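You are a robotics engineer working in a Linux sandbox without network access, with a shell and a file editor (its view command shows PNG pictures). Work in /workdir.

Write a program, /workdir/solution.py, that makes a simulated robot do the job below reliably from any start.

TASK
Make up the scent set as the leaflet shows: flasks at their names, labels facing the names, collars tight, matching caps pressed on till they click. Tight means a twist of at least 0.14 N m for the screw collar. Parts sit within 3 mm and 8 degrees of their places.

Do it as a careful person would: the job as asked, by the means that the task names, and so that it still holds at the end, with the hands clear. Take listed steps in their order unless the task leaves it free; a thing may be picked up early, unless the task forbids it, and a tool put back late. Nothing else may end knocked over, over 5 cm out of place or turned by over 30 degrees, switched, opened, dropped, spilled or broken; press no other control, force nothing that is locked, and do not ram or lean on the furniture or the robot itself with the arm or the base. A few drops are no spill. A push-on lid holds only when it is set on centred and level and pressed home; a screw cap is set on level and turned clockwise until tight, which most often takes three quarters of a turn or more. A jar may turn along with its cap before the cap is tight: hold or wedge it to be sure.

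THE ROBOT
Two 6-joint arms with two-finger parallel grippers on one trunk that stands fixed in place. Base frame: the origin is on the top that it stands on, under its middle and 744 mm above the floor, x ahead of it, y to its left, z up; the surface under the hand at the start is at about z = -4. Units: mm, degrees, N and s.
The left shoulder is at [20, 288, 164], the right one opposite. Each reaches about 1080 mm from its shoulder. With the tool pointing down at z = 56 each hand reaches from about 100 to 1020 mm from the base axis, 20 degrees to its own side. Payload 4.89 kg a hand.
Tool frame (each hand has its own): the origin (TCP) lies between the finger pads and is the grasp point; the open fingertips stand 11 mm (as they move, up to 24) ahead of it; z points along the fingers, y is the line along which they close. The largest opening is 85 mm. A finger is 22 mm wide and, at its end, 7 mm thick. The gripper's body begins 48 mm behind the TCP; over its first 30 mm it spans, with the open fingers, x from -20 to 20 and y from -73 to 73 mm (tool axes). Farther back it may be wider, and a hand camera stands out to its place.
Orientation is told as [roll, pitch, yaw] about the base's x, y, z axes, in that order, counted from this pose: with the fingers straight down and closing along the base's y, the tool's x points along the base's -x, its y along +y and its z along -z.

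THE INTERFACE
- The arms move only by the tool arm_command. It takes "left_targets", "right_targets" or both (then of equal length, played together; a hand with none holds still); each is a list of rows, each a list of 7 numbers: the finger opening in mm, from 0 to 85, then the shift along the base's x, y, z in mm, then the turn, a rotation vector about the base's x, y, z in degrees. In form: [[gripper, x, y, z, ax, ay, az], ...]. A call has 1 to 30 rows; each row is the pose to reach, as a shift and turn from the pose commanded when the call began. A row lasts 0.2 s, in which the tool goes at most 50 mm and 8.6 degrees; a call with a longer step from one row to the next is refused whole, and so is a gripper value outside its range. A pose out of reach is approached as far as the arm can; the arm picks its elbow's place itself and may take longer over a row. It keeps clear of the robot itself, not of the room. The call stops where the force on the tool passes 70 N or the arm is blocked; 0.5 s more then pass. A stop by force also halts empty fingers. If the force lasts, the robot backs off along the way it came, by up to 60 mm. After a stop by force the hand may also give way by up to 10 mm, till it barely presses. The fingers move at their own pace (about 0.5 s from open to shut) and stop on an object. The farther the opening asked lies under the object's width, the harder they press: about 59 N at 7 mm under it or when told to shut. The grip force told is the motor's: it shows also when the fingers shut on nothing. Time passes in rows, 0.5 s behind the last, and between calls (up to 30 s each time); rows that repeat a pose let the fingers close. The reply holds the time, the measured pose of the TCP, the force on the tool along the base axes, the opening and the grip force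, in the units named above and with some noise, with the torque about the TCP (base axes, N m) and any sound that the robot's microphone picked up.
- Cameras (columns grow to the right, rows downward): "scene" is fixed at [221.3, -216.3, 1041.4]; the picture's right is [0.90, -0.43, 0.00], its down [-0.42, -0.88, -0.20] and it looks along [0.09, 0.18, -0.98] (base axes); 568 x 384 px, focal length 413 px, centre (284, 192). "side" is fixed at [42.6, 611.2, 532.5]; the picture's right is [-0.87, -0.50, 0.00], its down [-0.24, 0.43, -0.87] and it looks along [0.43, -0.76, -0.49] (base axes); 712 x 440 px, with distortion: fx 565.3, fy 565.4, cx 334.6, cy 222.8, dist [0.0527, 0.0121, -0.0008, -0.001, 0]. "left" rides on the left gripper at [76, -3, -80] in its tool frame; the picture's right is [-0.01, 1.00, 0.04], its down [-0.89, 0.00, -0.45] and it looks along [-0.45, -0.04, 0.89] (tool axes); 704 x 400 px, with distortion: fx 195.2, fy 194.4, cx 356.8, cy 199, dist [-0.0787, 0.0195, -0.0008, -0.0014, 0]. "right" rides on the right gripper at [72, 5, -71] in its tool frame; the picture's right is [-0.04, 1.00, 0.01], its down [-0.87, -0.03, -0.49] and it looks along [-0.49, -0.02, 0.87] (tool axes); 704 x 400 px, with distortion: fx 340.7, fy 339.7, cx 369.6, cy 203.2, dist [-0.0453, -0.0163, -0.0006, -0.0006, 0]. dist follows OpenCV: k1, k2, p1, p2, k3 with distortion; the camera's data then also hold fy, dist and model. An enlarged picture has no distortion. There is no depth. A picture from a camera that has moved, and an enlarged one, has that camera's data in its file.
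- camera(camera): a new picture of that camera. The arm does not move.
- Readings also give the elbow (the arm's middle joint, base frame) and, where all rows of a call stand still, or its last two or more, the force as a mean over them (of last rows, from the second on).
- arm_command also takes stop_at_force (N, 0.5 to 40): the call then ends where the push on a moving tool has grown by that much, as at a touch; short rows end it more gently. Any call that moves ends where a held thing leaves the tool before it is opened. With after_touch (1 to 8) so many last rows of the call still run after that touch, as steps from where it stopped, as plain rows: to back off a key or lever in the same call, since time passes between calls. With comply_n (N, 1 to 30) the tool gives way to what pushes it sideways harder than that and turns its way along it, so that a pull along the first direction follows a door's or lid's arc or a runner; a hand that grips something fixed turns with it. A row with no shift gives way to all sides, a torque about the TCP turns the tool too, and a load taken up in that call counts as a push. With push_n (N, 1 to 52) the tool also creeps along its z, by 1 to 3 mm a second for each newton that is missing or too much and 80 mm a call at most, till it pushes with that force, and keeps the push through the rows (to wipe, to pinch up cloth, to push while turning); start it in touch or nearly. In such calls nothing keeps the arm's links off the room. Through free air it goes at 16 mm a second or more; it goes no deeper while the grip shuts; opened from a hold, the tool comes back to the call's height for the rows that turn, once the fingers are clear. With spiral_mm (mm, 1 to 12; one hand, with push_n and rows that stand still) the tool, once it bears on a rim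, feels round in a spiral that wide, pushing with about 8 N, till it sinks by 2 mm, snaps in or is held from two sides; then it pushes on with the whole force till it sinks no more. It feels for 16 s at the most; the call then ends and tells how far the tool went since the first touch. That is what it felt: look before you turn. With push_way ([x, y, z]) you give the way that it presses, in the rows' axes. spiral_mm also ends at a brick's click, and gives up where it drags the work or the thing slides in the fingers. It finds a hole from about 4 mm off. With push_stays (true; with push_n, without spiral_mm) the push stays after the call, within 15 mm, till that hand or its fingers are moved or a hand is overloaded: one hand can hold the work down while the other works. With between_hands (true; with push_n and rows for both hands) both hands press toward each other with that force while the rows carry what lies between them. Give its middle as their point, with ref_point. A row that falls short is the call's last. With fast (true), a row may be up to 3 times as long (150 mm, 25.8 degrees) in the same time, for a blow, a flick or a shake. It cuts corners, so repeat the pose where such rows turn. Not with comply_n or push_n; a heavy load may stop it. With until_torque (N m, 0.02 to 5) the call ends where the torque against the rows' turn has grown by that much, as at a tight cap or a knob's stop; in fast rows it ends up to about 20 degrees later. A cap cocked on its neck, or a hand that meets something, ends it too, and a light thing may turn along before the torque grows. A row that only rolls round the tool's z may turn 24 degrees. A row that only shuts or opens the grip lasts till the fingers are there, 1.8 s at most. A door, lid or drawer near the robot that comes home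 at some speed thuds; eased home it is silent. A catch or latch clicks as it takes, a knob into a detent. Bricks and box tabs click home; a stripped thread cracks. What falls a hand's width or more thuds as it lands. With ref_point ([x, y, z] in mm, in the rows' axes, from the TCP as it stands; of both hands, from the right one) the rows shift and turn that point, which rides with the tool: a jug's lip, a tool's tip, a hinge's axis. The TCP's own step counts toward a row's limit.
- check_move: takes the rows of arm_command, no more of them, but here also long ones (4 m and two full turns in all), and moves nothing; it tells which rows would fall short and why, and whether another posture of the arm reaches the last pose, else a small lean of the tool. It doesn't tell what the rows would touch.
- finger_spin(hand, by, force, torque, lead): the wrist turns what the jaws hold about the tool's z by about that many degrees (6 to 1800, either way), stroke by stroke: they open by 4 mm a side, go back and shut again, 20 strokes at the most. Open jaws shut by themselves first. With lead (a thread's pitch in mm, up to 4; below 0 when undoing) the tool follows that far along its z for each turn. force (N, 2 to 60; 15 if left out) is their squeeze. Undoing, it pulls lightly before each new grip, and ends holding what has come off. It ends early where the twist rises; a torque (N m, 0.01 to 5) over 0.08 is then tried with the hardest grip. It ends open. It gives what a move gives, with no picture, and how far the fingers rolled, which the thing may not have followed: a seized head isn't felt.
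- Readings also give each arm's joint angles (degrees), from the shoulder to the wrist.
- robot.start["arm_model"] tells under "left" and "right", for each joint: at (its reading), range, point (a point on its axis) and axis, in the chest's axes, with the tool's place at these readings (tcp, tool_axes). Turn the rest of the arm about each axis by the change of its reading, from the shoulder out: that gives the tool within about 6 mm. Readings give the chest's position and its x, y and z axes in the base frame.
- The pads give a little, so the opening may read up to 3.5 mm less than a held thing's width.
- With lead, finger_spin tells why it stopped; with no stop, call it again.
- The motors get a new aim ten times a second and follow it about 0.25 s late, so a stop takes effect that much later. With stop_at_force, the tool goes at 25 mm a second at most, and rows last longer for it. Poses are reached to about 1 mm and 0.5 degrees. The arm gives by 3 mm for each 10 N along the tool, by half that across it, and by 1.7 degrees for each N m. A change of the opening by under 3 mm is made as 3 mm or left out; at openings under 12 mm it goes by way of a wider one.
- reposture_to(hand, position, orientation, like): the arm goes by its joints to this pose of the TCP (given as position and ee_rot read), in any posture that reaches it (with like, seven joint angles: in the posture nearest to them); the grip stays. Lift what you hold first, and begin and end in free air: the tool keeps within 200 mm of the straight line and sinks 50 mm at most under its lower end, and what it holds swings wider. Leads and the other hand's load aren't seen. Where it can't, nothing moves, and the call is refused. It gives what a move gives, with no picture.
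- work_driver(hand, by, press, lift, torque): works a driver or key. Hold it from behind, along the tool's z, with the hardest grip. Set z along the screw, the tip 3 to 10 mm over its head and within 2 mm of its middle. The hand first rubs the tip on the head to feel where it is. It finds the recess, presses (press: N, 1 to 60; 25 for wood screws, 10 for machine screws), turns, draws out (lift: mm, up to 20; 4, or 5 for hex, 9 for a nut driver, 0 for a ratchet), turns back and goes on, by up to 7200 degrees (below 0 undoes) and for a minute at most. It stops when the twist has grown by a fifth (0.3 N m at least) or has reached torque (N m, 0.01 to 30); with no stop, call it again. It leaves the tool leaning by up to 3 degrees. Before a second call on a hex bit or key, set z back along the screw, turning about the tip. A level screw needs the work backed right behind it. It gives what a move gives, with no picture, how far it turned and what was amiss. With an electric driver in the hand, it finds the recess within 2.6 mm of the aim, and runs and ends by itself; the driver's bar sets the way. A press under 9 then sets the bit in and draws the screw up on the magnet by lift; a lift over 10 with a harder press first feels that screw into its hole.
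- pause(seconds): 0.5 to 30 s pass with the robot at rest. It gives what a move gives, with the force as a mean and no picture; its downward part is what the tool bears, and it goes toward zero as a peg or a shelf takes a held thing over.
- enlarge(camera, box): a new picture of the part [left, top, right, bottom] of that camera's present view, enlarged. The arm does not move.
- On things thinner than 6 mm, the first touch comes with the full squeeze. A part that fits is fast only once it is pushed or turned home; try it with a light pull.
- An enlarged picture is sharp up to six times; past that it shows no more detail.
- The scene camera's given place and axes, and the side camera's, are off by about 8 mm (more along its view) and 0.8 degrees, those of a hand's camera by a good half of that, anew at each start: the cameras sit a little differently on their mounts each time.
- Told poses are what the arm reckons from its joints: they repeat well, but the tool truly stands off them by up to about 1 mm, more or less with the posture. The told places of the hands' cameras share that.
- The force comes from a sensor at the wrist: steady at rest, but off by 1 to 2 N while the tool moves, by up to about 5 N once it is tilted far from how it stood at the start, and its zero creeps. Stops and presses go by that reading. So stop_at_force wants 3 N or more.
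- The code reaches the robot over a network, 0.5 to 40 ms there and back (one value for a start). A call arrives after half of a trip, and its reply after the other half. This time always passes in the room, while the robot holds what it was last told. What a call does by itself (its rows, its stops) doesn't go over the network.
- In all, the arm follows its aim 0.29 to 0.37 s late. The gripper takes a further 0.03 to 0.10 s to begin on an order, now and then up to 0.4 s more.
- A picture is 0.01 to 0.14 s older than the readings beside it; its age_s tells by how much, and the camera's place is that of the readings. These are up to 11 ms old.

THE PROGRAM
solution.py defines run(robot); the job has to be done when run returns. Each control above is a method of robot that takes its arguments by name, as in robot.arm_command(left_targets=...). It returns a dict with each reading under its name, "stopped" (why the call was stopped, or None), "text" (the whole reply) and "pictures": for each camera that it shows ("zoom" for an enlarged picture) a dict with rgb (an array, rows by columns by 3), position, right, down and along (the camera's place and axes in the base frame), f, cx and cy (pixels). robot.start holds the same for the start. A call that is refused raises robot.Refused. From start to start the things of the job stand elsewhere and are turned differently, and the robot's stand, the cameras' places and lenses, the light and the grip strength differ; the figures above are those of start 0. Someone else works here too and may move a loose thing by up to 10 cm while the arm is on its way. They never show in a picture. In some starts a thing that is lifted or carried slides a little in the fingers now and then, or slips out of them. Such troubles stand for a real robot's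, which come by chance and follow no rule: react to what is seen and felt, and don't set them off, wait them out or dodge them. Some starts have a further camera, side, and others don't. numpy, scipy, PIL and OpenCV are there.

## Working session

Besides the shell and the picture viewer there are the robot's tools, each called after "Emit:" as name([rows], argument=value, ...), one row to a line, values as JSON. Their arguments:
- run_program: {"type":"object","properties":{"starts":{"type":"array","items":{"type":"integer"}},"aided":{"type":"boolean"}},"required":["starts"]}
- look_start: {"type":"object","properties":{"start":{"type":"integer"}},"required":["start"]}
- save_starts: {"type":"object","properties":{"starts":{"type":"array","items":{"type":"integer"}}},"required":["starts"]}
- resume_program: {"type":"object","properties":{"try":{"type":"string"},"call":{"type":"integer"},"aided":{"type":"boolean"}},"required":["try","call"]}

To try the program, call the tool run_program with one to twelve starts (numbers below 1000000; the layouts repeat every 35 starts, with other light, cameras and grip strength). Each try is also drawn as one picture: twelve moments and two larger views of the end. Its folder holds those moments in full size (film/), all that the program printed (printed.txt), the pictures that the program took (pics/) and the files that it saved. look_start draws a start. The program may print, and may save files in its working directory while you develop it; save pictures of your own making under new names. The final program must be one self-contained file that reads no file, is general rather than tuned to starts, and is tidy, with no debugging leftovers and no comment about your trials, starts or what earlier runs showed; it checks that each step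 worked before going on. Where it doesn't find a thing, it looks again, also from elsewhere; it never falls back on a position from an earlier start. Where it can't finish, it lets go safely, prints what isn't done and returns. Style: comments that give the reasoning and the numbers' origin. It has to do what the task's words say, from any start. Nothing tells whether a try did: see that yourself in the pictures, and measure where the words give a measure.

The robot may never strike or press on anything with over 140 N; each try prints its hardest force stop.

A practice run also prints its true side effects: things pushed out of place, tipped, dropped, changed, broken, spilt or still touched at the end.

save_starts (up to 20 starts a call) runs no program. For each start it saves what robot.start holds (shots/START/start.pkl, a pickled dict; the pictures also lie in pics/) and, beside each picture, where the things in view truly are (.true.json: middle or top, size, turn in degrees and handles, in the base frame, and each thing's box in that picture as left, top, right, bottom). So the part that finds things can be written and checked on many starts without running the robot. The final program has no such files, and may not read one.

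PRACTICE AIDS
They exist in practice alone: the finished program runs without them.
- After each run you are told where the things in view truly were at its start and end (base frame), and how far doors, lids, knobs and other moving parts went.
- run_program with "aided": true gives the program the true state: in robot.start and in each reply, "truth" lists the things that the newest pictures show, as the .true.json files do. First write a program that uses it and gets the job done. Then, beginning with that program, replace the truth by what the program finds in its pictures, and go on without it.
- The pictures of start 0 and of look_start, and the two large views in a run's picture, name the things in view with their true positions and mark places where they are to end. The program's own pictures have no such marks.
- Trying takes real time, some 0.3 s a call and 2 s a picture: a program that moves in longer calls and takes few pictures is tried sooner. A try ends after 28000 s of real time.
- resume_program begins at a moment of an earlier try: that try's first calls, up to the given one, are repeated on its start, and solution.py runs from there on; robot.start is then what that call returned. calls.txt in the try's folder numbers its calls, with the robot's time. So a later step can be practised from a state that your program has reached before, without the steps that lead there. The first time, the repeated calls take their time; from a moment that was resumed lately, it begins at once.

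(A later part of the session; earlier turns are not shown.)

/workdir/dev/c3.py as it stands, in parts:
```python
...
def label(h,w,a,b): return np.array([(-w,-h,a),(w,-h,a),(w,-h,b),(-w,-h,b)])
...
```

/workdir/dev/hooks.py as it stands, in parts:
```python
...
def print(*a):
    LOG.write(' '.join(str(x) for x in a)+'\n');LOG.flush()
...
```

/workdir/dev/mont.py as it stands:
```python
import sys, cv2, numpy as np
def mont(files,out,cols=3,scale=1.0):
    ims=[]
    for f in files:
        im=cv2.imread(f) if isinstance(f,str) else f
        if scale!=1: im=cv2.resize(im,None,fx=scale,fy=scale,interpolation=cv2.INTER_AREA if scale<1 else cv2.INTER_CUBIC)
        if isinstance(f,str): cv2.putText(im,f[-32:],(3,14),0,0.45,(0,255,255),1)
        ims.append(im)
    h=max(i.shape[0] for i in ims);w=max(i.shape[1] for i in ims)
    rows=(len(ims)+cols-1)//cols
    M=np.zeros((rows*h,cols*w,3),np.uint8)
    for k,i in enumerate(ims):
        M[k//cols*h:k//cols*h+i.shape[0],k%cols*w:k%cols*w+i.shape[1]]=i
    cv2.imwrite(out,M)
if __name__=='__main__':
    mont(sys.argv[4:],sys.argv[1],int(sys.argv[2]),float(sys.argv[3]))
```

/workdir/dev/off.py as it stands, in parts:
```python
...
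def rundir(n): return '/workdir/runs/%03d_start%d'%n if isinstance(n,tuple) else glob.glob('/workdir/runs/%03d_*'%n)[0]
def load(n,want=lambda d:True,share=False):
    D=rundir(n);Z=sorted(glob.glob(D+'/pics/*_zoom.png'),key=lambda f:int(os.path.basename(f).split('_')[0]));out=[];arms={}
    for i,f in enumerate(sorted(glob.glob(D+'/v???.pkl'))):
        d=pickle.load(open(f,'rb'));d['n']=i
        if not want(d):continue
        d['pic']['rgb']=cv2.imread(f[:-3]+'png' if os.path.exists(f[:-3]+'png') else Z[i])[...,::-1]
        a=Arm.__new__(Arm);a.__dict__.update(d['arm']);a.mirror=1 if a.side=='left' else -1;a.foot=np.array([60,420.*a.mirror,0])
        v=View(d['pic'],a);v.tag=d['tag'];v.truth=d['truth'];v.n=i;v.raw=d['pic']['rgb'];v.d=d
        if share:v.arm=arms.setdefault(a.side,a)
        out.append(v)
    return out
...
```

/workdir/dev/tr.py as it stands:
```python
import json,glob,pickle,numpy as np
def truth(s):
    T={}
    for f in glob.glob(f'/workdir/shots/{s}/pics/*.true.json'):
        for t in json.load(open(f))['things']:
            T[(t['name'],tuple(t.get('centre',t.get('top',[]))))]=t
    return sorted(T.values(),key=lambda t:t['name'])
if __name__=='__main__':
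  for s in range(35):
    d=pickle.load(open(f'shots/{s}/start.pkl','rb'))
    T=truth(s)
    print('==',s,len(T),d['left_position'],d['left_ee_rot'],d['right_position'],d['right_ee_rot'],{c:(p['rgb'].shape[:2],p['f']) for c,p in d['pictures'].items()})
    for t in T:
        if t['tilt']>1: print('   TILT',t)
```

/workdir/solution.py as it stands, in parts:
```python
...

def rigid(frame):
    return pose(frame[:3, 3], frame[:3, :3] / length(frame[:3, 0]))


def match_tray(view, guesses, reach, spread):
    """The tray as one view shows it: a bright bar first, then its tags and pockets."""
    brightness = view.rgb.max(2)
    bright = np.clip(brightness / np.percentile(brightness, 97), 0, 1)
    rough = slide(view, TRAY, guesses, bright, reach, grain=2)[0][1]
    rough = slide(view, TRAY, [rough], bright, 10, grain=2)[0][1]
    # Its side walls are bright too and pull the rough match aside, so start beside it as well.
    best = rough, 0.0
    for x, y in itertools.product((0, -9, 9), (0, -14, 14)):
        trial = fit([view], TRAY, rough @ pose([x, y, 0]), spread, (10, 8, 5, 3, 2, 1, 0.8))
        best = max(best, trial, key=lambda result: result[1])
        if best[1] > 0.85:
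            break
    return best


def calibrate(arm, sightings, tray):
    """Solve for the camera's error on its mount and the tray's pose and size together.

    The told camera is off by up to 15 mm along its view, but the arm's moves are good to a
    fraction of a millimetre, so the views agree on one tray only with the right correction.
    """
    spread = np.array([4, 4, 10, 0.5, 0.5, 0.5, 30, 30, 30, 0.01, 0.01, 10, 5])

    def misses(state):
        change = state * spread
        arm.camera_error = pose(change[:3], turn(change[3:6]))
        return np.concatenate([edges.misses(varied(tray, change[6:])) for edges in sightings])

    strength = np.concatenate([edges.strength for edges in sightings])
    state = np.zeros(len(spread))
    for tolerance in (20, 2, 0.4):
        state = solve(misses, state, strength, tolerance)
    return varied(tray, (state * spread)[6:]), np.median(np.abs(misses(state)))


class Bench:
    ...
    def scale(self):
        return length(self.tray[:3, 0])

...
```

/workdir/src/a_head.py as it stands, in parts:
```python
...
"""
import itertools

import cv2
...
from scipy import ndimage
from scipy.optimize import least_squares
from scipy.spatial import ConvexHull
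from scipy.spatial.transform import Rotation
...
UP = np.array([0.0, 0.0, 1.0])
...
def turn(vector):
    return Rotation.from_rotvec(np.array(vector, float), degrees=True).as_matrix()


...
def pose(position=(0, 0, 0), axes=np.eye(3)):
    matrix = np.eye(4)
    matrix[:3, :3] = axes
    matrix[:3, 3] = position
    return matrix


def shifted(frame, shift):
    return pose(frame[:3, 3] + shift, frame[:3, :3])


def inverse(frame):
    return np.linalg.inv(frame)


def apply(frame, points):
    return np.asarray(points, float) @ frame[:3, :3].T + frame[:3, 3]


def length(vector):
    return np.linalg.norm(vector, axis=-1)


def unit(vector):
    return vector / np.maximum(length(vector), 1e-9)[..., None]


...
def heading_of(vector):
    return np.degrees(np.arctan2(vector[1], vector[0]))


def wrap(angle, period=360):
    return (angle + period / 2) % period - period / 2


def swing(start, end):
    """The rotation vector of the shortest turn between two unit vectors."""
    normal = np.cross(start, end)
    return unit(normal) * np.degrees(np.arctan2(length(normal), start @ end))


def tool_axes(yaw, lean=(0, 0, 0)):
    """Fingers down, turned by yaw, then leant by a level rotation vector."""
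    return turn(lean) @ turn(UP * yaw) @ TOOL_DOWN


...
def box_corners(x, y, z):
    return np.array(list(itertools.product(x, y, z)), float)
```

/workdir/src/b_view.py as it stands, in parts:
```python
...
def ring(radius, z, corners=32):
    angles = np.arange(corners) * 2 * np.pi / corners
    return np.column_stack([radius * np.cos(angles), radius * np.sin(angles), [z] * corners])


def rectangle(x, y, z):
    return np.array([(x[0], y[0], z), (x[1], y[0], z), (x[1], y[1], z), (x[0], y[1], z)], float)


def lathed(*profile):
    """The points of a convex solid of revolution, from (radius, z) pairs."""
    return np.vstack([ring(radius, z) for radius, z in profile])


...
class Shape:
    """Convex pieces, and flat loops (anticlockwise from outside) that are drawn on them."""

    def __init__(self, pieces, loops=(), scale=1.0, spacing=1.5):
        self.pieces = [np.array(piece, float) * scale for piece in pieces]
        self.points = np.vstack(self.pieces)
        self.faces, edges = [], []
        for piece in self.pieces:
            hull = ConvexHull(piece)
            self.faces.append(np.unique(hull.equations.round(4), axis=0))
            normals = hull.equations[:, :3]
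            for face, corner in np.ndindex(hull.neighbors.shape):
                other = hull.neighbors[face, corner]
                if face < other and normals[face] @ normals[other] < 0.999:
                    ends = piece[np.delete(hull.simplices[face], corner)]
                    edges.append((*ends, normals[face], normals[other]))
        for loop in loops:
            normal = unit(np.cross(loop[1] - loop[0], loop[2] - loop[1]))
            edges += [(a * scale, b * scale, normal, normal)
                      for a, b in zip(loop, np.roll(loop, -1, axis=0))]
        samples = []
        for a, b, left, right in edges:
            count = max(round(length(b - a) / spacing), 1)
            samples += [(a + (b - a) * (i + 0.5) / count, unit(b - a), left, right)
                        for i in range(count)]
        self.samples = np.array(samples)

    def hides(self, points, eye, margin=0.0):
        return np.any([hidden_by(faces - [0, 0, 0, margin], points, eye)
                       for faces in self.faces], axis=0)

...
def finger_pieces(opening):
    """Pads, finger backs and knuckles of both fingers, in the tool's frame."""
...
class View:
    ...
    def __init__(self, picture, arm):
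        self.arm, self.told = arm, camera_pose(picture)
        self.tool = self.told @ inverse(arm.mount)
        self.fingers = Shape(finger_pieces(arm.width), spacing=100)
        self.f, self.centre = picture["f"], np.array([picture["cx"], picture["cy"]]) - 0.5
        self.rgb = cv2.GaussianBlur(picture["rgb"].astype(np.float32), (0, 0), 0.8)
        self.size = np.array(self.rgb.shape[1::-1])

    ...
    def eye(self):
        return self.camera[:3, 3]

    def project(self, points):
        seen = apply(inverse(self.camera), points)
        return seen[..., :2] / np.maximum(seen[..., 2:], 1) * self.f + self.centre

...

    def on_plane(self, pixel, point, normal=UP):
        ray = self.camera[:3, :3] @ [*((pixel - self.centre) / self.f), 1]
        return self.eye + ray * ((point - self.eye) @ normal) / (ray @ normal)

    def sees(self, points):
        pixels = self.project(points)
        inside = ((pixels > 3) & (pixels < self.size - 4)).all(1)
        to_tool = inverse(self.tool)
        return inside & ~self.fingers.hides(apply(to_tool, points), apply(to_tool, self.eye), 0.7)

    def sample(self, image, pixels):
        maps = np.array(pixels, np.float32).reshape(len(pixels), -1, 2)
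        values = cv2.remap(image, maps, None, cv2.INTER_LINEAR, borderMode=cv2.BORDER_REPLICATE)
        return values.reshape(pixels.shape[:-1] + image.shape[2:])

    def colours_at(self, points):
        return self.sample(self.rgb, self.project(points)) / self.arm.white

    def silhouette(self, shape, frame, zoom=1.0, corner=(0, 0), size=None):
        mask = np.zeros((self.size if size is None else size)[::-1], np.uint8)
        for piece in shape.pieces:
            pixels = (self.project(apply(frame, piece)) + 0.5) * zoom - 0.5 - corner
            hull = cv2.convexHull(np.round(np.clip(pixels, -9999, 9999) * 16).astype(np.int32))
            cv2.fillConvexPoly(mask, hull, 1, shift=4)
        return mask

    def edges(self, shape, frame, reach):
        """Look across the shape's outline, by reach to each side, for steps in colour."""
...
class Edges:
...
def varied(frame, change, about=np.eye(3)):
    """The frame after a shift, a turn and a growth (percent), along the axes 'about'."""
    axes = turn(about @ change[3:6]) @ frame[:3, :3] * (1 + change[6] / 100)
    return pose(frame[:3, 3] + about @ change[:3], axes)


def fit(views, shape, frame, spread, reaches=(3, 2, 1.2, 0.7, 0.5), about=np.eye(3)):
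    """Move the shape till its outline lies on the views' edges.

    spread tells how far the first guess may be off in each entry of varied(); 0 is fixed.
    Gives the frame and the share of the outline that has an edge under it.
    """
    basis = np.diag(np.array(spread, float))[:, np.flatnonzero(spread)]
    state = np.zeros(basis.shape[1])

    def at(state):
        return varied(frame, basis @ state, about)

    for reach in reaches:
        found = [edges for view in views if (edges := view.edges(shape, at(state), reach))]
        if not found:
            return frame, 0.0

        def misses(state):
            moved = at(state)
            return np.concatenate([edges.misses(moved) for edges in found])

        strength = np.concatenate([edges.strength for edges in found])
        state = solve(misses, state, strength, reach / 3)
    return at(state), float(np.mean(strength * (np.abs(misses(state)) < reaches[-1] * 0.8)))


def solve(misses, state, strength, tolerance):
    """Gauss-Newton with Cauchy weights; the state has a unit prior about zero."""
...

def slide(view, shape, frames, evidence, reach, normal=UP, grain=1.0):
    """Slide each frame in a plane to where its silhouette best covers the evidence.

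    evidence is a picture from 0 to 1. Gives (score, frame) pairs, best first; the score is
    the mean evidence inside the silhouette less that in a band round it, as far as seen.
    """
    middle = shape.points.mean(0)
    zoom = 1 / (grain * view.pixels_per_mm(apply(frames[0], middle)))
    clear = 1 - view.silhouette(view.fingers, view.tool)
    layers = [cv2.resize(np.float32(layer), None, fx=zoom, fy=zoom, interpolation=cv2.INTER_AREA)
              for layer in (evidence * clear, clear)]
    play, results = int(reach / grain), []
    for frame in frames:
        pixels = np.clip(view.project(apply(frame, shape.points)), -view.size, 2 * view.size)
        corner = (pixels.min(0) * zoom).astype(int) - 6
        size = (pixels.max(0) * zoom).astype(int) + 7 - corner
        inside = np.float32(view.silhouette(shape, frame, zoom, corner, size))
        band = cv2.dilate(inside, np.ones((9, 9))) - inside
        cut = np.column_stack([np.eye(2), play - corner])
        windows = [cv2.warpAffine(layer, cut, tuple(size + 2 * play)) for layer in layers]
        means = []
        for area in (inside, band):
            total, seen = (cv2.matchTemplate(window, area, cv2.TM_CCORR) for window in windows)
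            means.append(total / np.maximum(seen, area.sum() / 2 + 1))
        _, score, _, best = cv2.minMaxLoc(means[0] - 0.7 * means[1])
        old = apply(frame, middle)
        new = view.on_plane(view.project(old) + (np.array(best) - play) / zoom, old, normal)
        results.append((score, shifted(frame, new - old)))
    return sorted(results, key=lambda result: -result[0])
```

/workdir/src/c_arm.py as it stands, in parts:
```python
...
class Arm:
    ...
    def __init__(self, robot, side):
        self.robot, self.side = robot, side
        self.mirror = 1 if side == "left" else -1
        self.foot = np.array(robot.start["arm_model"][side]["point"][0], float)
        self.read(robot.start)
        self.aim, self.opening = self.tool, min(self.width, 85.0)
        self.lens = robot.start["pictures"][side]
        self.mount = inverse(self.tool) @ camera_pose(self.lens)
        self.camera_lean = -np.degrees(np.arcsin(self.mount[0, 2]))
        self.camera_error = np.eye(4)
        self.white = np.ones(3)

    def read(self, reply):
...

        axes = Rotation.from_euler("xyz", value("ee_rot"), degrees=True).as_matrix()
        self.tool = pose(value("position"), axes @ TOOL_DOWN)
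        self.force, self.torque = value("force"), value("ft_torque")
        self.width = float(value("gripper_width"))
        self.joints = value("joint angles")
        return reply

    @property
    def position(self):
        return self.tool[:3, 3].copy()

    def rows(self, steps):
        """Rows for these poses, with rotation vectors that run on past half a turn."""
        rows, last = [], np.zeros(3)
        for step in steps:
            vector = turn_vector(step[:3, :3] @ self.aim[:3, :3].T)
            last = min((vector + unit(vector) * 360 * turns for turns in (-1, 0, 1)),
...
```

```bash
cd /workdir && python - <<'E'
s=open('src/a_head.py').read()
s=s.replace("import itertools\n","import copy\nimport itertools\nfrom collections import namedtuple\nfrom functools import cached_property\n").replace("from scipy.optimize import least_squares\n","")
s=s.replace('''def inverse(frame):''','''def rigid(frame):
    """The frame without the scale that a thing's frame carries."""
    return pose(frame[:3, 3], frame[:3, :3] / length(frame[:3, 0]))


def inverse(frame):''')
s=s.replace('''def tool_axes(''','''def angle_between(a, b):
    return np.degrees(np.arctan2(length(np.cross(a, b)), a @ b))


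def tool_axes(''')
s=s.replace('''    normal = np.cross(start, end)
    return unit(normal) * np.degrees(np.arctan2(length(normal), start @ end))
''','''    return unit(np.cross(start, end)) * angle_between(start, end)
''').replace("between two unit vectors","between two directions")
open('src/a_head.py','w').write(s)

s=open('src/b_view.py').read()
s=s.replace('''    def __init__(self, pieces, loops=(), scale=1.0, spacing=1.5):
        self.pieces = [np.array(piece, float) * scale for piece in pieces]
        self.points = np.vstack(self.pieces)
''','''    def __init__(self, pieces, loops=(), spacing=1.5):
        self.pieces, self.points = pieces, np.vstack(pieces)
''')
s=s.replace('''            edges += [(a * scale, b * scale, normal, normal)
                      for a, b in zip(loop, np.roll(loop, -1, axis=0))]
''','''            edges += [(a, b, normal, normal) for a, b in zip(loop, np.roll(loop, -1, axis=0))]
''')
s=s.replace('''        self.tool = self.told @ inverse(arm.mount)
        self.fingers = Shape(finger_pieces(arm.width), spacing=100)
''','''        fingers = Shape(finger_pieces(arm.width), spacing=100)
        self.blockers = [(fingers, self.told @ inverse(arm.mount))]
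''')
s=s.replace('''    @property
    def camera(self):''','''    def behind(self, things):
        """The same view, minding that these (shape, frame) pairs hide what is behind them."""
        view = copy.copy(self)
        view.blockers = self.blockers + things
        return view

    @cached_property
    def hsv(self):
        return cv2.split(cv2.cvtColor(self.rgb / self.arm.white, cv2.COLOR_RGB2HSV))

    @property
    def camera(self):''')
s=s.replace('''        inside = ((pixels > 3) & (pixels < self.size - 4)).all(1)
        to_tool = inverse(self.tool)
        return inside & ~self.fingers.hides(apply(to_tool, points), apply(to_tool, self.eye), 0.7)
''','''        seen = ((pixels > 3) & (pixels < self.size - 4)).all(1)
        for shape, frame in self.blockers:
            back = inverse(frame)
            seen[seen] = ~shape.hides(apply(back, points[seen]), apply(back, self.eye), 0.7)
        return seen

    def unblocked(self):
        """A mask of the pixels that nothing known hides, without the picture's border."""
        blocked = np.any([self.silhouette(*thing) for thing in self.blockers], axis=0)
        return np.pad(np.float32(~blocked)[1:-1, 1:-1], 1)
''')
s=s.replace('''    evidence is a picture from 0 to 1. Gives (score, frame) pairs, best first; the score is
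    the mean evidence inside the silhouette less that in a band round it, as far as seen.
''','''    evidence is a picture from 0 to 1. Gives a (score, frame) pair for each frame; the score is
    the mean evidence inside the silhouette less that in a band round it, as far as seen.
''').replace("def slide(view, shape, frames, evidence, reach, normal=UP, grain=1.0):","def slide(view, shape, frames, evidence, reach, grain=1.0):").replace("Slide each frame in a plane to","Slide each frame level to")
s=s.replace("    clear = 1 - view.silhouette(view.fingers, view.tool)\n","    clear = view.unblocked()\n")
s=s.replace("new = view.on_plane(view.project(old) + (np.array(best) - play) / zoom, old, normal)","new = view.at_height(view.project(old) + (np.array(best) - play) / zoom, old[2])")
s=s.replace('''    def on_plane(self, pixel, point, normal=UP):
        ray = self.camera[:3, :3] @ [*((pixel - self.centre) / self.f), 1]
        return self.eye + ray * ((point - self.eye) @ normal) / (ray @ normal)
''','''    def at_height(self, pixel, z):
        ray = self.camera[:3, :3] @ [*((pixel - self.centre) / self.f), 1]
        return self.eye + ray * (z - self.eye[2]) / ray[2]
''')
s=s.replace("    return sorted(results, key=lambda result: -result[0])\n","    return results\n\n\ndef best_of(results):\n    return max(results, key=lambda result: result[0])\n")
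s=s.replace("    Gives the frame and the share of the outline that has an edge under it.","    Gives the support (the share of the outline that has an edge under it) and the frame.")
s=s.replace("            return frame, 0.0\n","            return 0.0, frame\n").replace("    return at(state), float(np.mean(strength * (np.abs(misses(state)) < reaches[-1] * 0.8)))","    return np.mean(strength * (np.abs(misses(state)) < reaches[-1] * 0.8)), at(state)")
open('src/b_view.py','w').write(s)
s=open('src/c_arm.py').read()
s=s.replace("self.white = np.ones(3)","self.white, self.table_saturation = np.ones(3, np.float32), 0.3")
open('src/c_arm.py','w').write(s)
E
cat > src/d_parts.py <<'E'
# ---------------------------------------------------------------- the parts

# Sizes were measured in calibrated close views, for a tray with a pitch of 66.3 mm. The whole
# set scales with the tray; each thing's frame carries that scale.
# The tray's frame lies on its top amid the pockets, with the name tags toward -x.
POCKETS = [(1.5 - index) * 66.3 for index in range(4)]  # along the tray's y
TRAY_HEIGHT, POCKET_DEPTH = 25.0, 15.7
TRAY = Shape([box_corners([-39.05, 31.75], [-136.5, 136.5], [-0.01, 0])],
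             [rectangle((-35.7, -21.3), (y - 24.25, y + 24.25), 0.3) for y in POCKETS]
             + [rectangle((-17, 17), (y - 17, y + 17), 0) for y in POCKETS], spacing=3)


def flask_shape():
    corner = ring(1.8, 0, 12)[:4] + [14.5, 14.5, 0]
    square = np.vstack([corner @ turn(UP * angle).T for angle in (0, 90, 180, 270)])
    body = np.vstack([square, square + UP * 53.6, square * 0.96 + UP * 55.2, ring(8.4, 57.3)])
    return Shape([body, lathed((8.4, 56), (8.4, 67.9))], [ring(6.15, 67.9)])


LABEL = box_corners([-16.3], np.linspace(-11, 11, 8), np.linspace(23, 41, 8))  # the -x face
PUMP_HEAD = Shape([lathed((5.95, 58), (5.95, 80.7), (5.15, 81.7)),
                   lathed((8.7, 56.9), (8.7, 58.5))], [ring(5.15, 81.7)])
WHOLE_PUMP = Shape(PUMP_HEAD.pieces + [lathed((1.9, 0), (1.9, 41)),
                                       lathed((4.5, 40), (4.5, 57.5))], [ring(5.15, 81.7)])
COLLAR_SHAPE = Shape([lathed((12.5, 0), (12.5, 14.6), (10.7, 16.5)),
                      lathed((9.3, 15), (9.3, 20.7))], [ring(6.5, 20.7), ring(9.6, 0)[::-1]])
CAP_SHAPE = Shape([lathed((13.45, 0), (13.45, 27.2), (11.7, 29.1))], [ring(9.8, 0)[::-1]])

# A part's frame has its origin at its lower end and z up its axis. Along that axis, heart is
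# the middle of what shows best, and the fingertips come down to tips. Counted from the
# pocket's floor, its lower end meets the work at entry, comes to rest at touch, is home at seat.
Kind = namedtuple("Kind", "name shape width top heart tips entry touch seat")
FLASK = Kind("flask", flask_shape(), 32.6, 67.9, 28.0, 29.0, POCKET_DEPTH, 0.0, 0.0)
PUMP = Kind("pump", WHOLE_PUMP, 11.9, 81.7, 62.0, 61.5, 67.9, 11.5, 11.5)
COLLAR = Kind("collar", COLLAR_SHAPE, 25.0, 20.7, 10.0, 3.5, 93.2, 63.5, 58.4)
CAP = Kind("cap", CAP_SHAPE, 26.9, 29.1, 14.5, 7.0, 93.2, 75.3, 74.0)
STEPS = FLASK, PUMP, COLLAR, CAP  # the leaflet's order

# Hue, its play and the least saturation, once a picture is balanced on the tray's white top.
# A scent's tag, flask and cap share one colour.
SCENTS = "rose", "violet", "lime", "amber"
TINTS = {"rose": (340, 24, 0.2), "violet": (281, 22, 0.28), "lime": (98, 22, 0.36),
         "amber": (28, 17, 0.6), "gold": (42, 16, 0.5),
         "mat": (228, 28, 0.06), "table": (120, 50, 0.08)}


def ramp(excess, width):
    return np.clip(0.5 + excess / width, 0, 1)


def tinted(view, tint):
    """How well each pixel fits a tint, from 0 to 1."""
    hue, saturation, _ = view.hsv
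    if tint == "steel":
        ground = np.maximum(tinted(view, "mat"), tinted(view, "table"))
        return ramp(0.36 - saturation, 0.15) * (1 - ground)
    middle, play, least = TINTS[tint]
    if tint == "lime":  # the table is green too, but duller
        least = max(least, view.arm.table_saturation + 0.13)
    return ramp(play - np.abs(wrap(hue - middle)), 8) * ramp(saturation - least, least / 4)


def bare_ground(view):
    """A mask of the wide stretches of mat and of table in a view."""
    saturation = view.hsv[1]
    ground = np.zeros(saturation.shape, bool)
    for tint, most in (("mat", 0.42), ("table", view.arm.table_saturation + 0.13)):
        patches, _ = ndimage.label((tinted(view, tint) > 0.5) & (saturation < most))
        ground |= (np.bincount(patches.ravel())[patches] > ground.size / 100) & (patches > 0)
    return cv2.medianBlur(np.uint8(ground), 5)


E
cat > src/e_tray.py <<'E'
# ---------------------------------------------------------------- recognising things

def match_tray(view, guesses, reach, spread):
    """The tray as one view shows it: a bright bar first, then its tags and pockets."""
    brightness = view.rgb.max(2)
    bright = np.clip(brightness / np.percentile(brightness, 97), 0, 1)
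    _, rough = best_of(slide(view, TRAY, guesses, bright, reach, grain=2))
    _, rough = best_of(slide(view, TRAY, [rough], bright, 10, grain=2))
    # Its side walls are bright too and pull the rough match aside, so start beside it as well.
    trials = []
    for x, y in itertools.product((0, -9, 9), (0, -14, 14)):
        trials.append(fit([view], TRAY, rough @ pose([x, y, 0]), spread, (10, 8, 5, 3, 2, 1, 0.8)))
        if trials[-1][0] > 0.85:
            break
    return best_of(trials)


def solve_camera(arm, sightings, tray):
    """Solve for the camera's error on its mount and the tray's pose and size together.

    The told camera is off by up to 15 mm along its view, but the arm's moves are good to a
    fraction of a millimetre, so the views agree on one tray only with the right correction.
    """
    spread = np.array([4, 4, 10, 0.5, 0.5, 0.5, 30, 30, 30, 0.01, 0.01, 10, 5])

    def misses(state):
        change = state * spread
        arm.camera_error = pose(change[:3], turn(change[3:6]))
        return np.concatenate([edges.misses(varied(tray, change[6:])) for edges in sightings])

    strength = np.concatenate([edges.strength for edges in sightings])
    state = np.zeros(len(spread))
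    for tolerance in (20, 2, 0.4):
        state = solve(misses, state, strength, tolerance)
    return np.median(np.abs(misses(state))), varied(tray, (state * spread)[6:])


def read_tags(views, tray):
    """Which scent each pocket is for, by the colour of its name tag."""
    hues = []
    for y in POCKETS:
        tag = apply(tray, box_corners([-34, -23], y + np.linspace(-22, 22, 12), [0]))
        colour = np.median(np.vstack([view.colours_at(tag)[view.sees(tag)] for view in views]), 0)
        hues.append(cv2.cvtColor(np.float32([[colour]]), cv2.COLOR_RGB2HSV)[0, 0, 0])
    return min(itertools.permutations(SCENTS), key=lambda scents: sum(
        abs(wrap(hue - TINTS[scent][0])) for hue, scent in zip(hues, scents)))


def blobs(views, kind, tint, floor):
    """Places where the views agree on a patch of this tint and about this part's size.

    floor is a frame on the mat under the tray. Gives (score, point) pairs.
    """
    step = 2.0
    grid = np.stack(np.meshgrid(np.arange(-230, 231, step), np.arange(-520, 521, step), [0],
                                indexing="ij"), -1)[:, :, 0]
    masks = [view.unblocked() for view in views]
    layers = [np.dstack([tinted(view, tint) * mask, mask]) for view, mask in zip(views, masks)]
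    heights = np.array([7, 35, 66])  # on the mat, on the tray, and a standing pump's head
    scores = []
    for height in heights:
        points = apply(floor, grid + UP * height)
        total = sum(view.sample(layer, view.project(points)) for view, layer in zip(views, layers))
        share = (total[..., 0] / np.maximum(total[..., 1], 2)) ** 2
        core, surround = (cv2.GaussianBlur(share, (0, 0), kind.width * size / step)
                          for size in (0.25, 0.9))
        scores.append(core - 1.5 * surround)
    score, height = np.max(scores, axis=0), heights[np.argmax(scores, axis=0)]
    peaks = (score == ndimage.maximum_filter(score, int(44 / step))) & (score > 0.03)
    return list(zip(score[peaks], apply(floor, grid[peaks] + UP * height[peaks, None])))


def crossing(eyes, points):
    """The place nearest to the lines from the eyes through the points, and its worst miss."""
    across = [np.eye(3) - np.outer(way, way) for way in unit(np.subtract(points, eyes))]
    place = np.linalg.solve(sum(across), sum(a @ eye for a, eye in zip(across, eyes)))
    return place, max(length(a @ (place - eye)) for a, eye in zip(across, eyes))


def showing(kind, frame):
    """The shape to look for: the rack or a flask hides a standing pump's tube."""
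    return PUMP_HEAD if kind is PUMP and frame[2, 2] > 0.8 else kind.shape


def rough_poses(views, evidences, kind, point, attitudes):
    """Each attitude, placed where its silhouette best covers the evidence in all views."""
    frames = [pose(point, axes) @ pose(-UP * kind.heart) for axes in attitudes]
    shape = showing(kind, frames[0])
    middle, poses = shape.points.mean(0), []
    reach = 45 if kind is FLASK else 22  # the small parts have look-alikes 38 mm away
    slid = [slide(view, shape, frames, evidence, reach) for view, evidence in zip(views, evidences)]
    for frame, matches in zip(frames, zip(*slid)):
        place, miss = crossing([view.eye for view in views],
                               [apply(match, middle) for _, match in matches])
        score = np.mean([score for score, _ in matches]) - miss / 50
        poses.append((score, shifted(frame, place - apply(frame, middle))))
    return sorted(poses, key=lambda result: -result[0])


def identify(views, kind, tint, point, scale):
    """How a part near this point stands or lies. Gives a score from 0 to 1 and the frame."""
    evidences = [tinted(view, tint) for view in views]
    spins = range(0, 90, 10) if kind is FLASK else [0]
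    groups = [(0, spins), (180, spins)] + [(90, range(a, a + 90, 9)) for a in range(0, 360, 90)]
    trials = [(0.0, None)]
    for tilt, yaws in groups:
        attitudes = [turn(UP * yaw) @ turn([tilt, 0, 0]) * scale for yaw in yaws]
        for cover, rough in rough_poses(views, evidences, kind, point, attitudes)[:2]:
            if cover > 0.2:
                spread = [3, 3, 3, 4, 4, 4 * (kind is FLASK), 0]
                support, frame = fit(views, showing(kind, rough), rough, spread,
                                     (4, 3, 2, 1.2, 0.7, 0.6), rigid(rough)[:3, :3])
                trials.append((0.75 * support + 0.25 * cover, frame))
    return best_of(trials)


def labelled(views, flask):
    """The flask's frame turned so that its label is on -x, or None if the views can't tell."""
    faces, paleness = [flask @ pose(axes=turn(UP * a)) for a in range(0, 360, 90)], {}
    for (index, face), view in itertools.product(enumerate(faces), views):
        points = apply(face, LABEL)
        seen = view.sees(points)
        if unit(view.eye - points[0]) @ face[:3, 0] < -0.17 and seen.mean() > 0.5:
            saturation = np.median(view.sample(view.hsv[1], view.project(points[seen])))
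            paleness[index] = min(paleness.get(index, 1), 1 - saturation)
    paper = [index for index, pale in paleness.items() if pale > 0.75]
    if not paper and len(paleness) == 3:
        paper = [index for index in range(4) if index not in paleness]
    return faces[paper[0]] if len(paper) == 1 else None


E
sed -i "s/a=Arm.__new__(Arm);a.__dict__.update(d\['arm'\]);/a=Arm.__new__(Arm);a.table_saturation=.3;a.__dict__.update(d['arm']);a.white=np.float32(a.white);/" dev/off.py
cat >> dev/off.py <<'E'
def fs(f): return 'None' if f is None else '%s h%.1f t%.1f'%(f[:3,3].round(1),heading_of(f[:3,0]),angle_between(f[:3,2],UP))
NAMES={'rose flask':(FLASK,'rose'),'violet flask':(FLASK,'violet'),'lime flask':(FLASK,'lime'),'amber flask':(FLASK,'amber'),'spray pump':(PUMP,'steel'),'screw collar':(COLLAR,'gold'),'pink flask cap':(CAP,'rose'),'purple flask cap':(CAP,'violet'),'green flask cap':(CAP,'lime'),'orange flask cap':(CAP,'amber')}
def set_table(V):
    for side in('left','right'):
        W=[v for v in V if v.arm.side==side and v.tag=='wide']
        t=np.median(np.concatenate([v.hsv[1][tinted(v,'table')>.5] for v in W]))
        for v in V:
            if v.arm.side==side:v.arm.table_saturation=float(t)
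E
cat > dev/c7.py <<'E'
exec(open('/workdir/dev/off.py').read())
import time
ims=[]
for s in (2,6,10,14,17,22,28):
  tray=pickle.load(open(rundir((9,s))+'/tray.pkl','rb'));floor=rigid(tray@pose(-UP*25))
  V=load((9,s),lambda d:d['tag'] in('wide','around'));set_table(V);T=truth(s);o=''
  for n,(k,tint) in NAMES.items():
    W=[v for v in V if v.tag=='wide' and (v.arm.side=='left')==(k in(FLASK,PUMP))]
    b=sorted(blobs(W,k,tint,floor),key=lambda r:-r[0])
    P=np.array([t['centre'] for t in T if t['name']==n])
    hit=[length(P[:,:2]-p[:2]).min() for _,p in b]
    o+=' %s:'%n[:5]+' '.join(('%d'%(sc*100) if h<12 else '(%d)'%(sc*100)) for (sc,p),h in list(zip(b,hit))[:max([i for i,h in enumerate(hit) if h<12]+[0])+2])+('!' if sum(h<12 for h in hit)<len(P) else '')
  print(s,o)
  for v in [v for v in V if v.tag=='wide'][1::3]+[v for v in V if v.tag=='around'][:1]:
    im=v.raw[...,::-1].copy();g=bare_ground(v)*v.unblocked()>0;im[g]=im[g]//3+np.uint8([100,100,0]);ims.append(cv2.resize(im[::-1,::-1],(400,226)))
mont(ims[:20],'dev/m1.png',4)
E
time python dev/c7.py
```

```text
2  rose :(56) (54) 52 viole:(59) 44 (9) lime :(48) (42) 30 amber:(54) (52)! spray:(43) (40) (39) (39) 39 (38) (35) (35) (35) (34) (32) (32) 31 (30) (30) (30) (29) 29 (29)! screw:61 (58) 53 (49) (49) (42) (42) (37) 27 23 (11) pink :60 (54) purpl:61 (50) green:57 (49) orang:62 (56)
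6  rose :(57) 55 (33) viole:59 (14) lime :(55) (44) 34 (5) amber:(54) (48) 45 (30) spray:(53) (53) 39 (39) (38) (37) (37) (30) (30) (29) (28) (28) (27) (27) (27) (26) (23) (23) (22) (21) (20) (20) (20) (19) (19) (19) (19) (18) (18) (18) (18) (17) (17) (17) (17) (16) (16) (16) (16) (16) (15) (15) (15) (15) 15 (14)! screw:(56) 54 54 (51) (47) (39) 37 (29) (21) (18) (17) 16 (12) pink :(55) (54) 44 (19) purpl:62 (56) green:57 (47) orang:44 (29)
10  rose :(57) 55 (21) viole:(56) (56) 50 (49) lime :(53) (53) (46) 43 amber:(50) (46) (45) (45) (44) (42) 41 (34) spray:(48) (47) (46) (42) (42) (41) (40) (37) (37) 36 (34)! screw:63 62 (46) (43) 41 (35) (35) (32) (27) (26) (22) (21) (21) (20) (18) (18) (15) (14) (14) (13) (9) (9) (8) (5) (5) 4 (4) pink :62 (46) purpl:62 (45) green:57 (53) orang:(49) (46) (45) (44) (44) (34) (32) 31 (15)
14  rose :56 (55) viole:(58) (56) 54 (6) lime :(57) (55) 53 (40) amber:58 (54) spray:46 44 (44) 44 (43) (43) (41) 41 (40) screw:(57) 55 53 (50) (49) (44) (44) (41) 35 (21) (21) (18) (13) (13) 13 (12) pink :60 (44) purpl:61 (42) green:56 (48) orang:63 (38)
17  rose :(60) 56 (55) viole:(57) (56) 51 (5) lime :(55) 46 (38) amber:(52) (51) (50) (49) (48) 44 (40) spray:(40) 40 39 (38) (38) (38) 37 (36)! screw:(60) 60 (48) (45) 38 (23) 20 (20) (13) (11) (10) (9) (9) (9) (8) (8) (7) (7) (7) (6) 6 (5) pink :(52) 48 (21) purpl:61 (44) green:61 (50) orang:60 (48)
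22  rose :59 (56) viole:(60) (59) 58 (12) lime :32 (16) amber:58 (56) spray:48 (41) (39) (38) (38) 37 (37) (35) 30 (30)! screw:63 57 (49) 48 (47) (46) (43) (42) (41) (26) (20) 17 (17) pink :60 (53) purpl:60 (48) green:57 (52) orang:61 (56)
28  rose :(60) (58) 54 (37) viole:(57) (56) 55 (52) lime :(56) (55) 52 (21) amber:(53) (52)! spray:(49) (42) (38) (38) (37) (36) (35) 35 (34) (33) (33) (32) (32) (32) (32) (31) (31) (31) 31 (30) (30) (30) (30) 30 (30)! screw:63 61 (59) (51) (50) (43) (43) 42 (34) (32) (31) (30) (25) (25) (23) (20) (18) 11 (8) pink :(49) 47 (46) purpl:62 (41) green:(48) (40) (37) 33 (3) orang:57 (40)
real	0m8.755s
user	0m7.386s
sys	0m0.862s
```

View /workdir/dev/m1.png

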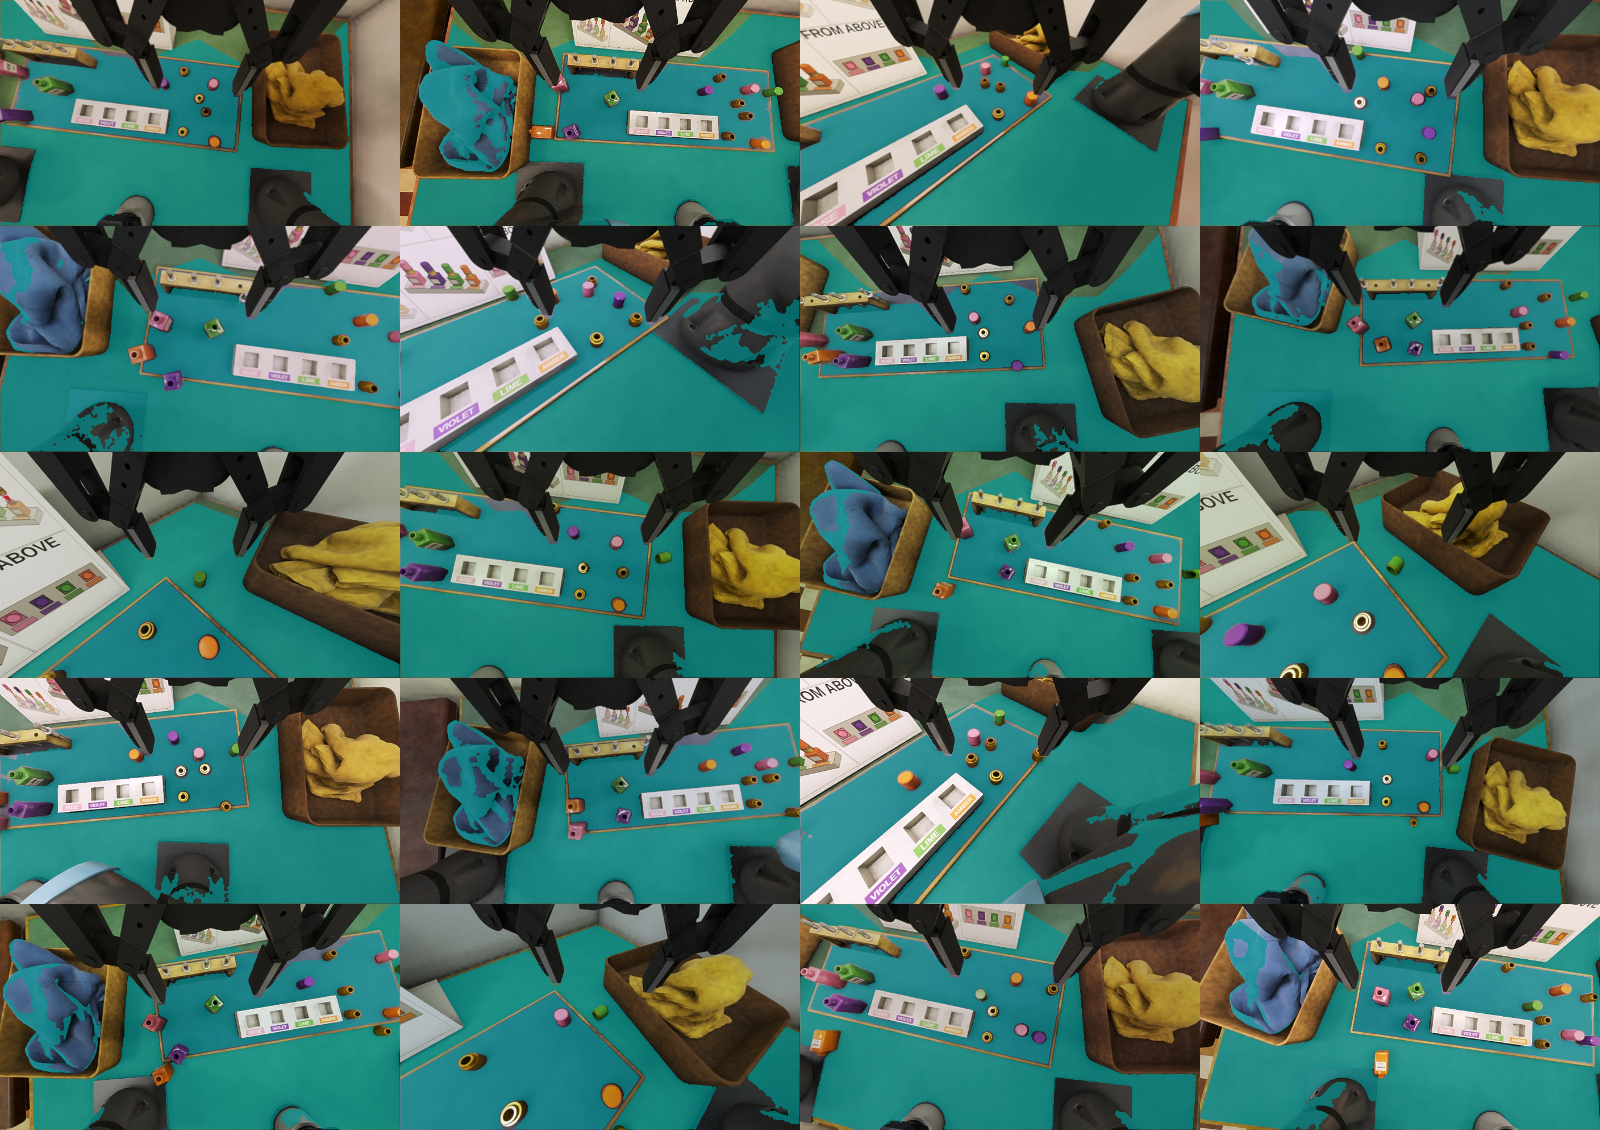

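```bash
cd /workdir && python - <<'E'
s=open('src/e_tray.py').read()
a=s.index("def blobs(");b=s.index("def crossing(")
s=s[:a]+'''def blobs(views, kind, tint, floor):
    """Places where the views agree on a free-standing thing of this tint and size.

    floor is a frame on the mat under the tray. Gives (score, point) pairs.
    """
    step = 2.0
    x, y = np.mgrid[-230:231:step, -520:521:step]
    grid, layers = np.dstack([x, y, 0 * x]), []
    for view in views:
        seen, solid = view.unblocked(), 1 - bare_ground(view)
        layers.append(np.dstack([seen, seen * solid, seen * solid * tinted(view, tint)]))

    def blurred(image, size):
        return cv2.GaussianBlur(image, (0, 0), size / step)

    heights = np.array([7, 35, 63])  # on the mat, on the tray, and a standing pump's flange
    scores = []
    for height in heights:
        points = apply(floor, grid + UP * height)
        seen, solid, share = cv2.split(sum(view.sample(layer, view.project(points))
                                           for view, layer in zip(views, layers)))
        solid = ((solid + 0.01) / (seen + 0.01)) ** 4
        share = solid * np.sqrt(blurred(share / np.maximum(seen, 2), kind.width / 6))
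        patch = blurred(share, kind.width * 0.3) - blurred(share, kind.width * 1.2)
        scores.append(patch * (1 - blurred(solid, 35)) ** 2)
    score, height = np.max(scores, axis=0), heights[np.argmax(scores, axis=0)]
    peaks = (score == ndimage.maximum_filter(score, int(44 / step))) & (score > 0.03)
    return list(zip(score[peaks], apply(floor, grid[peaks] + UP * height[peaks, None])))


'''+s[b:]
open('src/e_tray.py','w').write(s)
s=open('src/d_parts.py').read()
s=s.replace('("mat", 0.42)','("mat", 0.35)')
open('src/d_parts.py','w').write(s)
s=open('dev/c7.py').read()
s=s.replace("b=sorted(blobs(W,k,tint,floor),key=lambda r:-r[0])","b=sorted([(sc*(1 if (p[1]-tray[1,3])*W[0].arm.mirror>-20 else .5),p) for sc,p in blobs(W,k,tint,floor)],key=lambda r:-r[0])").replace("'(%d)'%(sc*100)","'(%d %d,%d,%d)'%(sc*100,*apply(inverse(floor),p))")
s=s.replace("h<12","h<(22 if k is FLASK else 10)").replace("+[0])+2])","+[0])+1][:9])")
s=s[:s.index("  for v in [v for v in V if v.tag=='wide'][1::3]")]
open('dev/c7.py','w').write(s)
E
python dev/c7.py
```

```text
2  rose :37 viole:33 lime :30 amber:(18 -42,356,62)! spray:(27 -230,-70,7) (26 80,322,63) (24 229,302,6) (24 42,192,7) (22 -25,281,62) (22 -64,212,6) (22 -52,276,62) (21 192,338,6) (20 -56,302,34)! screw:43 (42 -44,-272,35) 35 33 33 pink :47 purpl:50 green:32 orang:41
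6  rose :42 viole:42 lime :36 amber:33 spray:(34 46,312,63) (34 70,320,63) (31 -228,356,7) (31 -150,418,7) (30 -156,380,63) (29 84,364,7) (26 -62,292,35) (24 -190,418,35) (24 -68,350,7)! screw:(47 135,-172,7) 41 39 39 29 pink :41 purpl:50 green:21 orang:43
10  rose :37 viole:35 lime :34 amber:35 spray:(49 -230,134,63) (35 -62,328,7) (33 190,46,6) (30 -14,174,63) (28 -172,472,63) (27 230,66,6) (25 -164,442,63) (25 44,320,62) (24 -62,214,7)! screw:46 (35 43,-302,35) 32 27 17 pink :47 purpl:45 green:41 orang:41
14  rose :44 viole:39 lime :40 amber:40 spray:(60 -230,34,63) (28 -16,184,63) (26 84,329,62) (26 -230,448,63) (24 -68,311,7) (23 202,12,7) (23 199,349,7) (22 229,74,7) (22 -90,359,7) screw:43 (39 -38,-282,35) 38 29 20 pink :53 purpl:52 green:43 orang:39
17  rose :40 viole:39 lime :37 amber:36 spray:(32 -62,313,62) (29 -10,199,63) (25 198,354,6) (24 -229,201,7) (23 -64,247,6) (22 -182,229,63) (22 184,-289,35) (22 48,191,7) (21 74,-191,63)! screw:47 (46 91,-73,35) 32 29 16 pink :37 purpl:51 green:48 orang:45
22  rose :45 viole:38 lime :36 amber:24 spray:(50 -230,50,63) (33 -230,268,35) (32 -224,110,62) (31 -30,296,63) (23 40,324,6) (21 -62,202,6) (20 48,184,6) (19 22,123,62) 18! screw:51 (39 -42,-288,34) 36 35 32 pink :49 purpl:42 green:41 orang:(45 146,-166,6) 42
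28  rose :44 viole:39 lime :39 amber:28 spray:(41 -229,407,6) (39 -209,381,35) (37 -139,253,35) (36 -229,-20,35) (34 20,269,63) (33 -67,345,6) (28 -18,181,63) (26 -68,301,6) (26 -229,-54,6)! screw:(47 142,-225,6) 47 37 35 24 pink :42 purpl:46 green:33 orang:48
```

```bash
cd /workdir && cat > dev/c8.py <<'E'
exec(open('/workdir/dev/off.py').read())
ims=[]
for s in (2,6,10,17,22,28):
  tray=pickle.load(open(rundir((9,s))+'/tray.pkl','rb'));floor=rigid(tray@pose(-UP*25))
  V=load((9,s),lambda d:d['tag']=='wide' or d['tag'][0]=='spray pump');set_table(V)
  W=[v for v in V if v.tag=='wide' and v.arm.side=='left']
  x,y=np.mgrid[215:95:-.6,350:90:-.6];P=apply(floor,np.dstack([x,y,0*x+63]))
  im=np.uint8(np.clip(W[1].colours_at(P),0,255))[...,::-1]
  e=W[1].sample(tinted(W[1],'steel'),W[1].project(P));ims+=[im,cv2.cvtColor(np.uint8(e*255),cv2.COLOR_GRAY2BGR)]
  v=[v for v in V if v.tag[0]=='spray pump'][0]
  ims+=[cv2.resize(np.uint8(np.clip(v.rgb/v.arm.white,0,255))[::-1,::-1,::-1],(355,200)),cv2.resize(cv2.cvtColor(np.uint8(tinted(v,'steel')*255),cv2.COLOR_GRAY2BGR)[::-1,::-1],(355,200))]
mont(ims,'dev/m1.png',4)
E
python dev/c8.py
```

```text
(no output)
```

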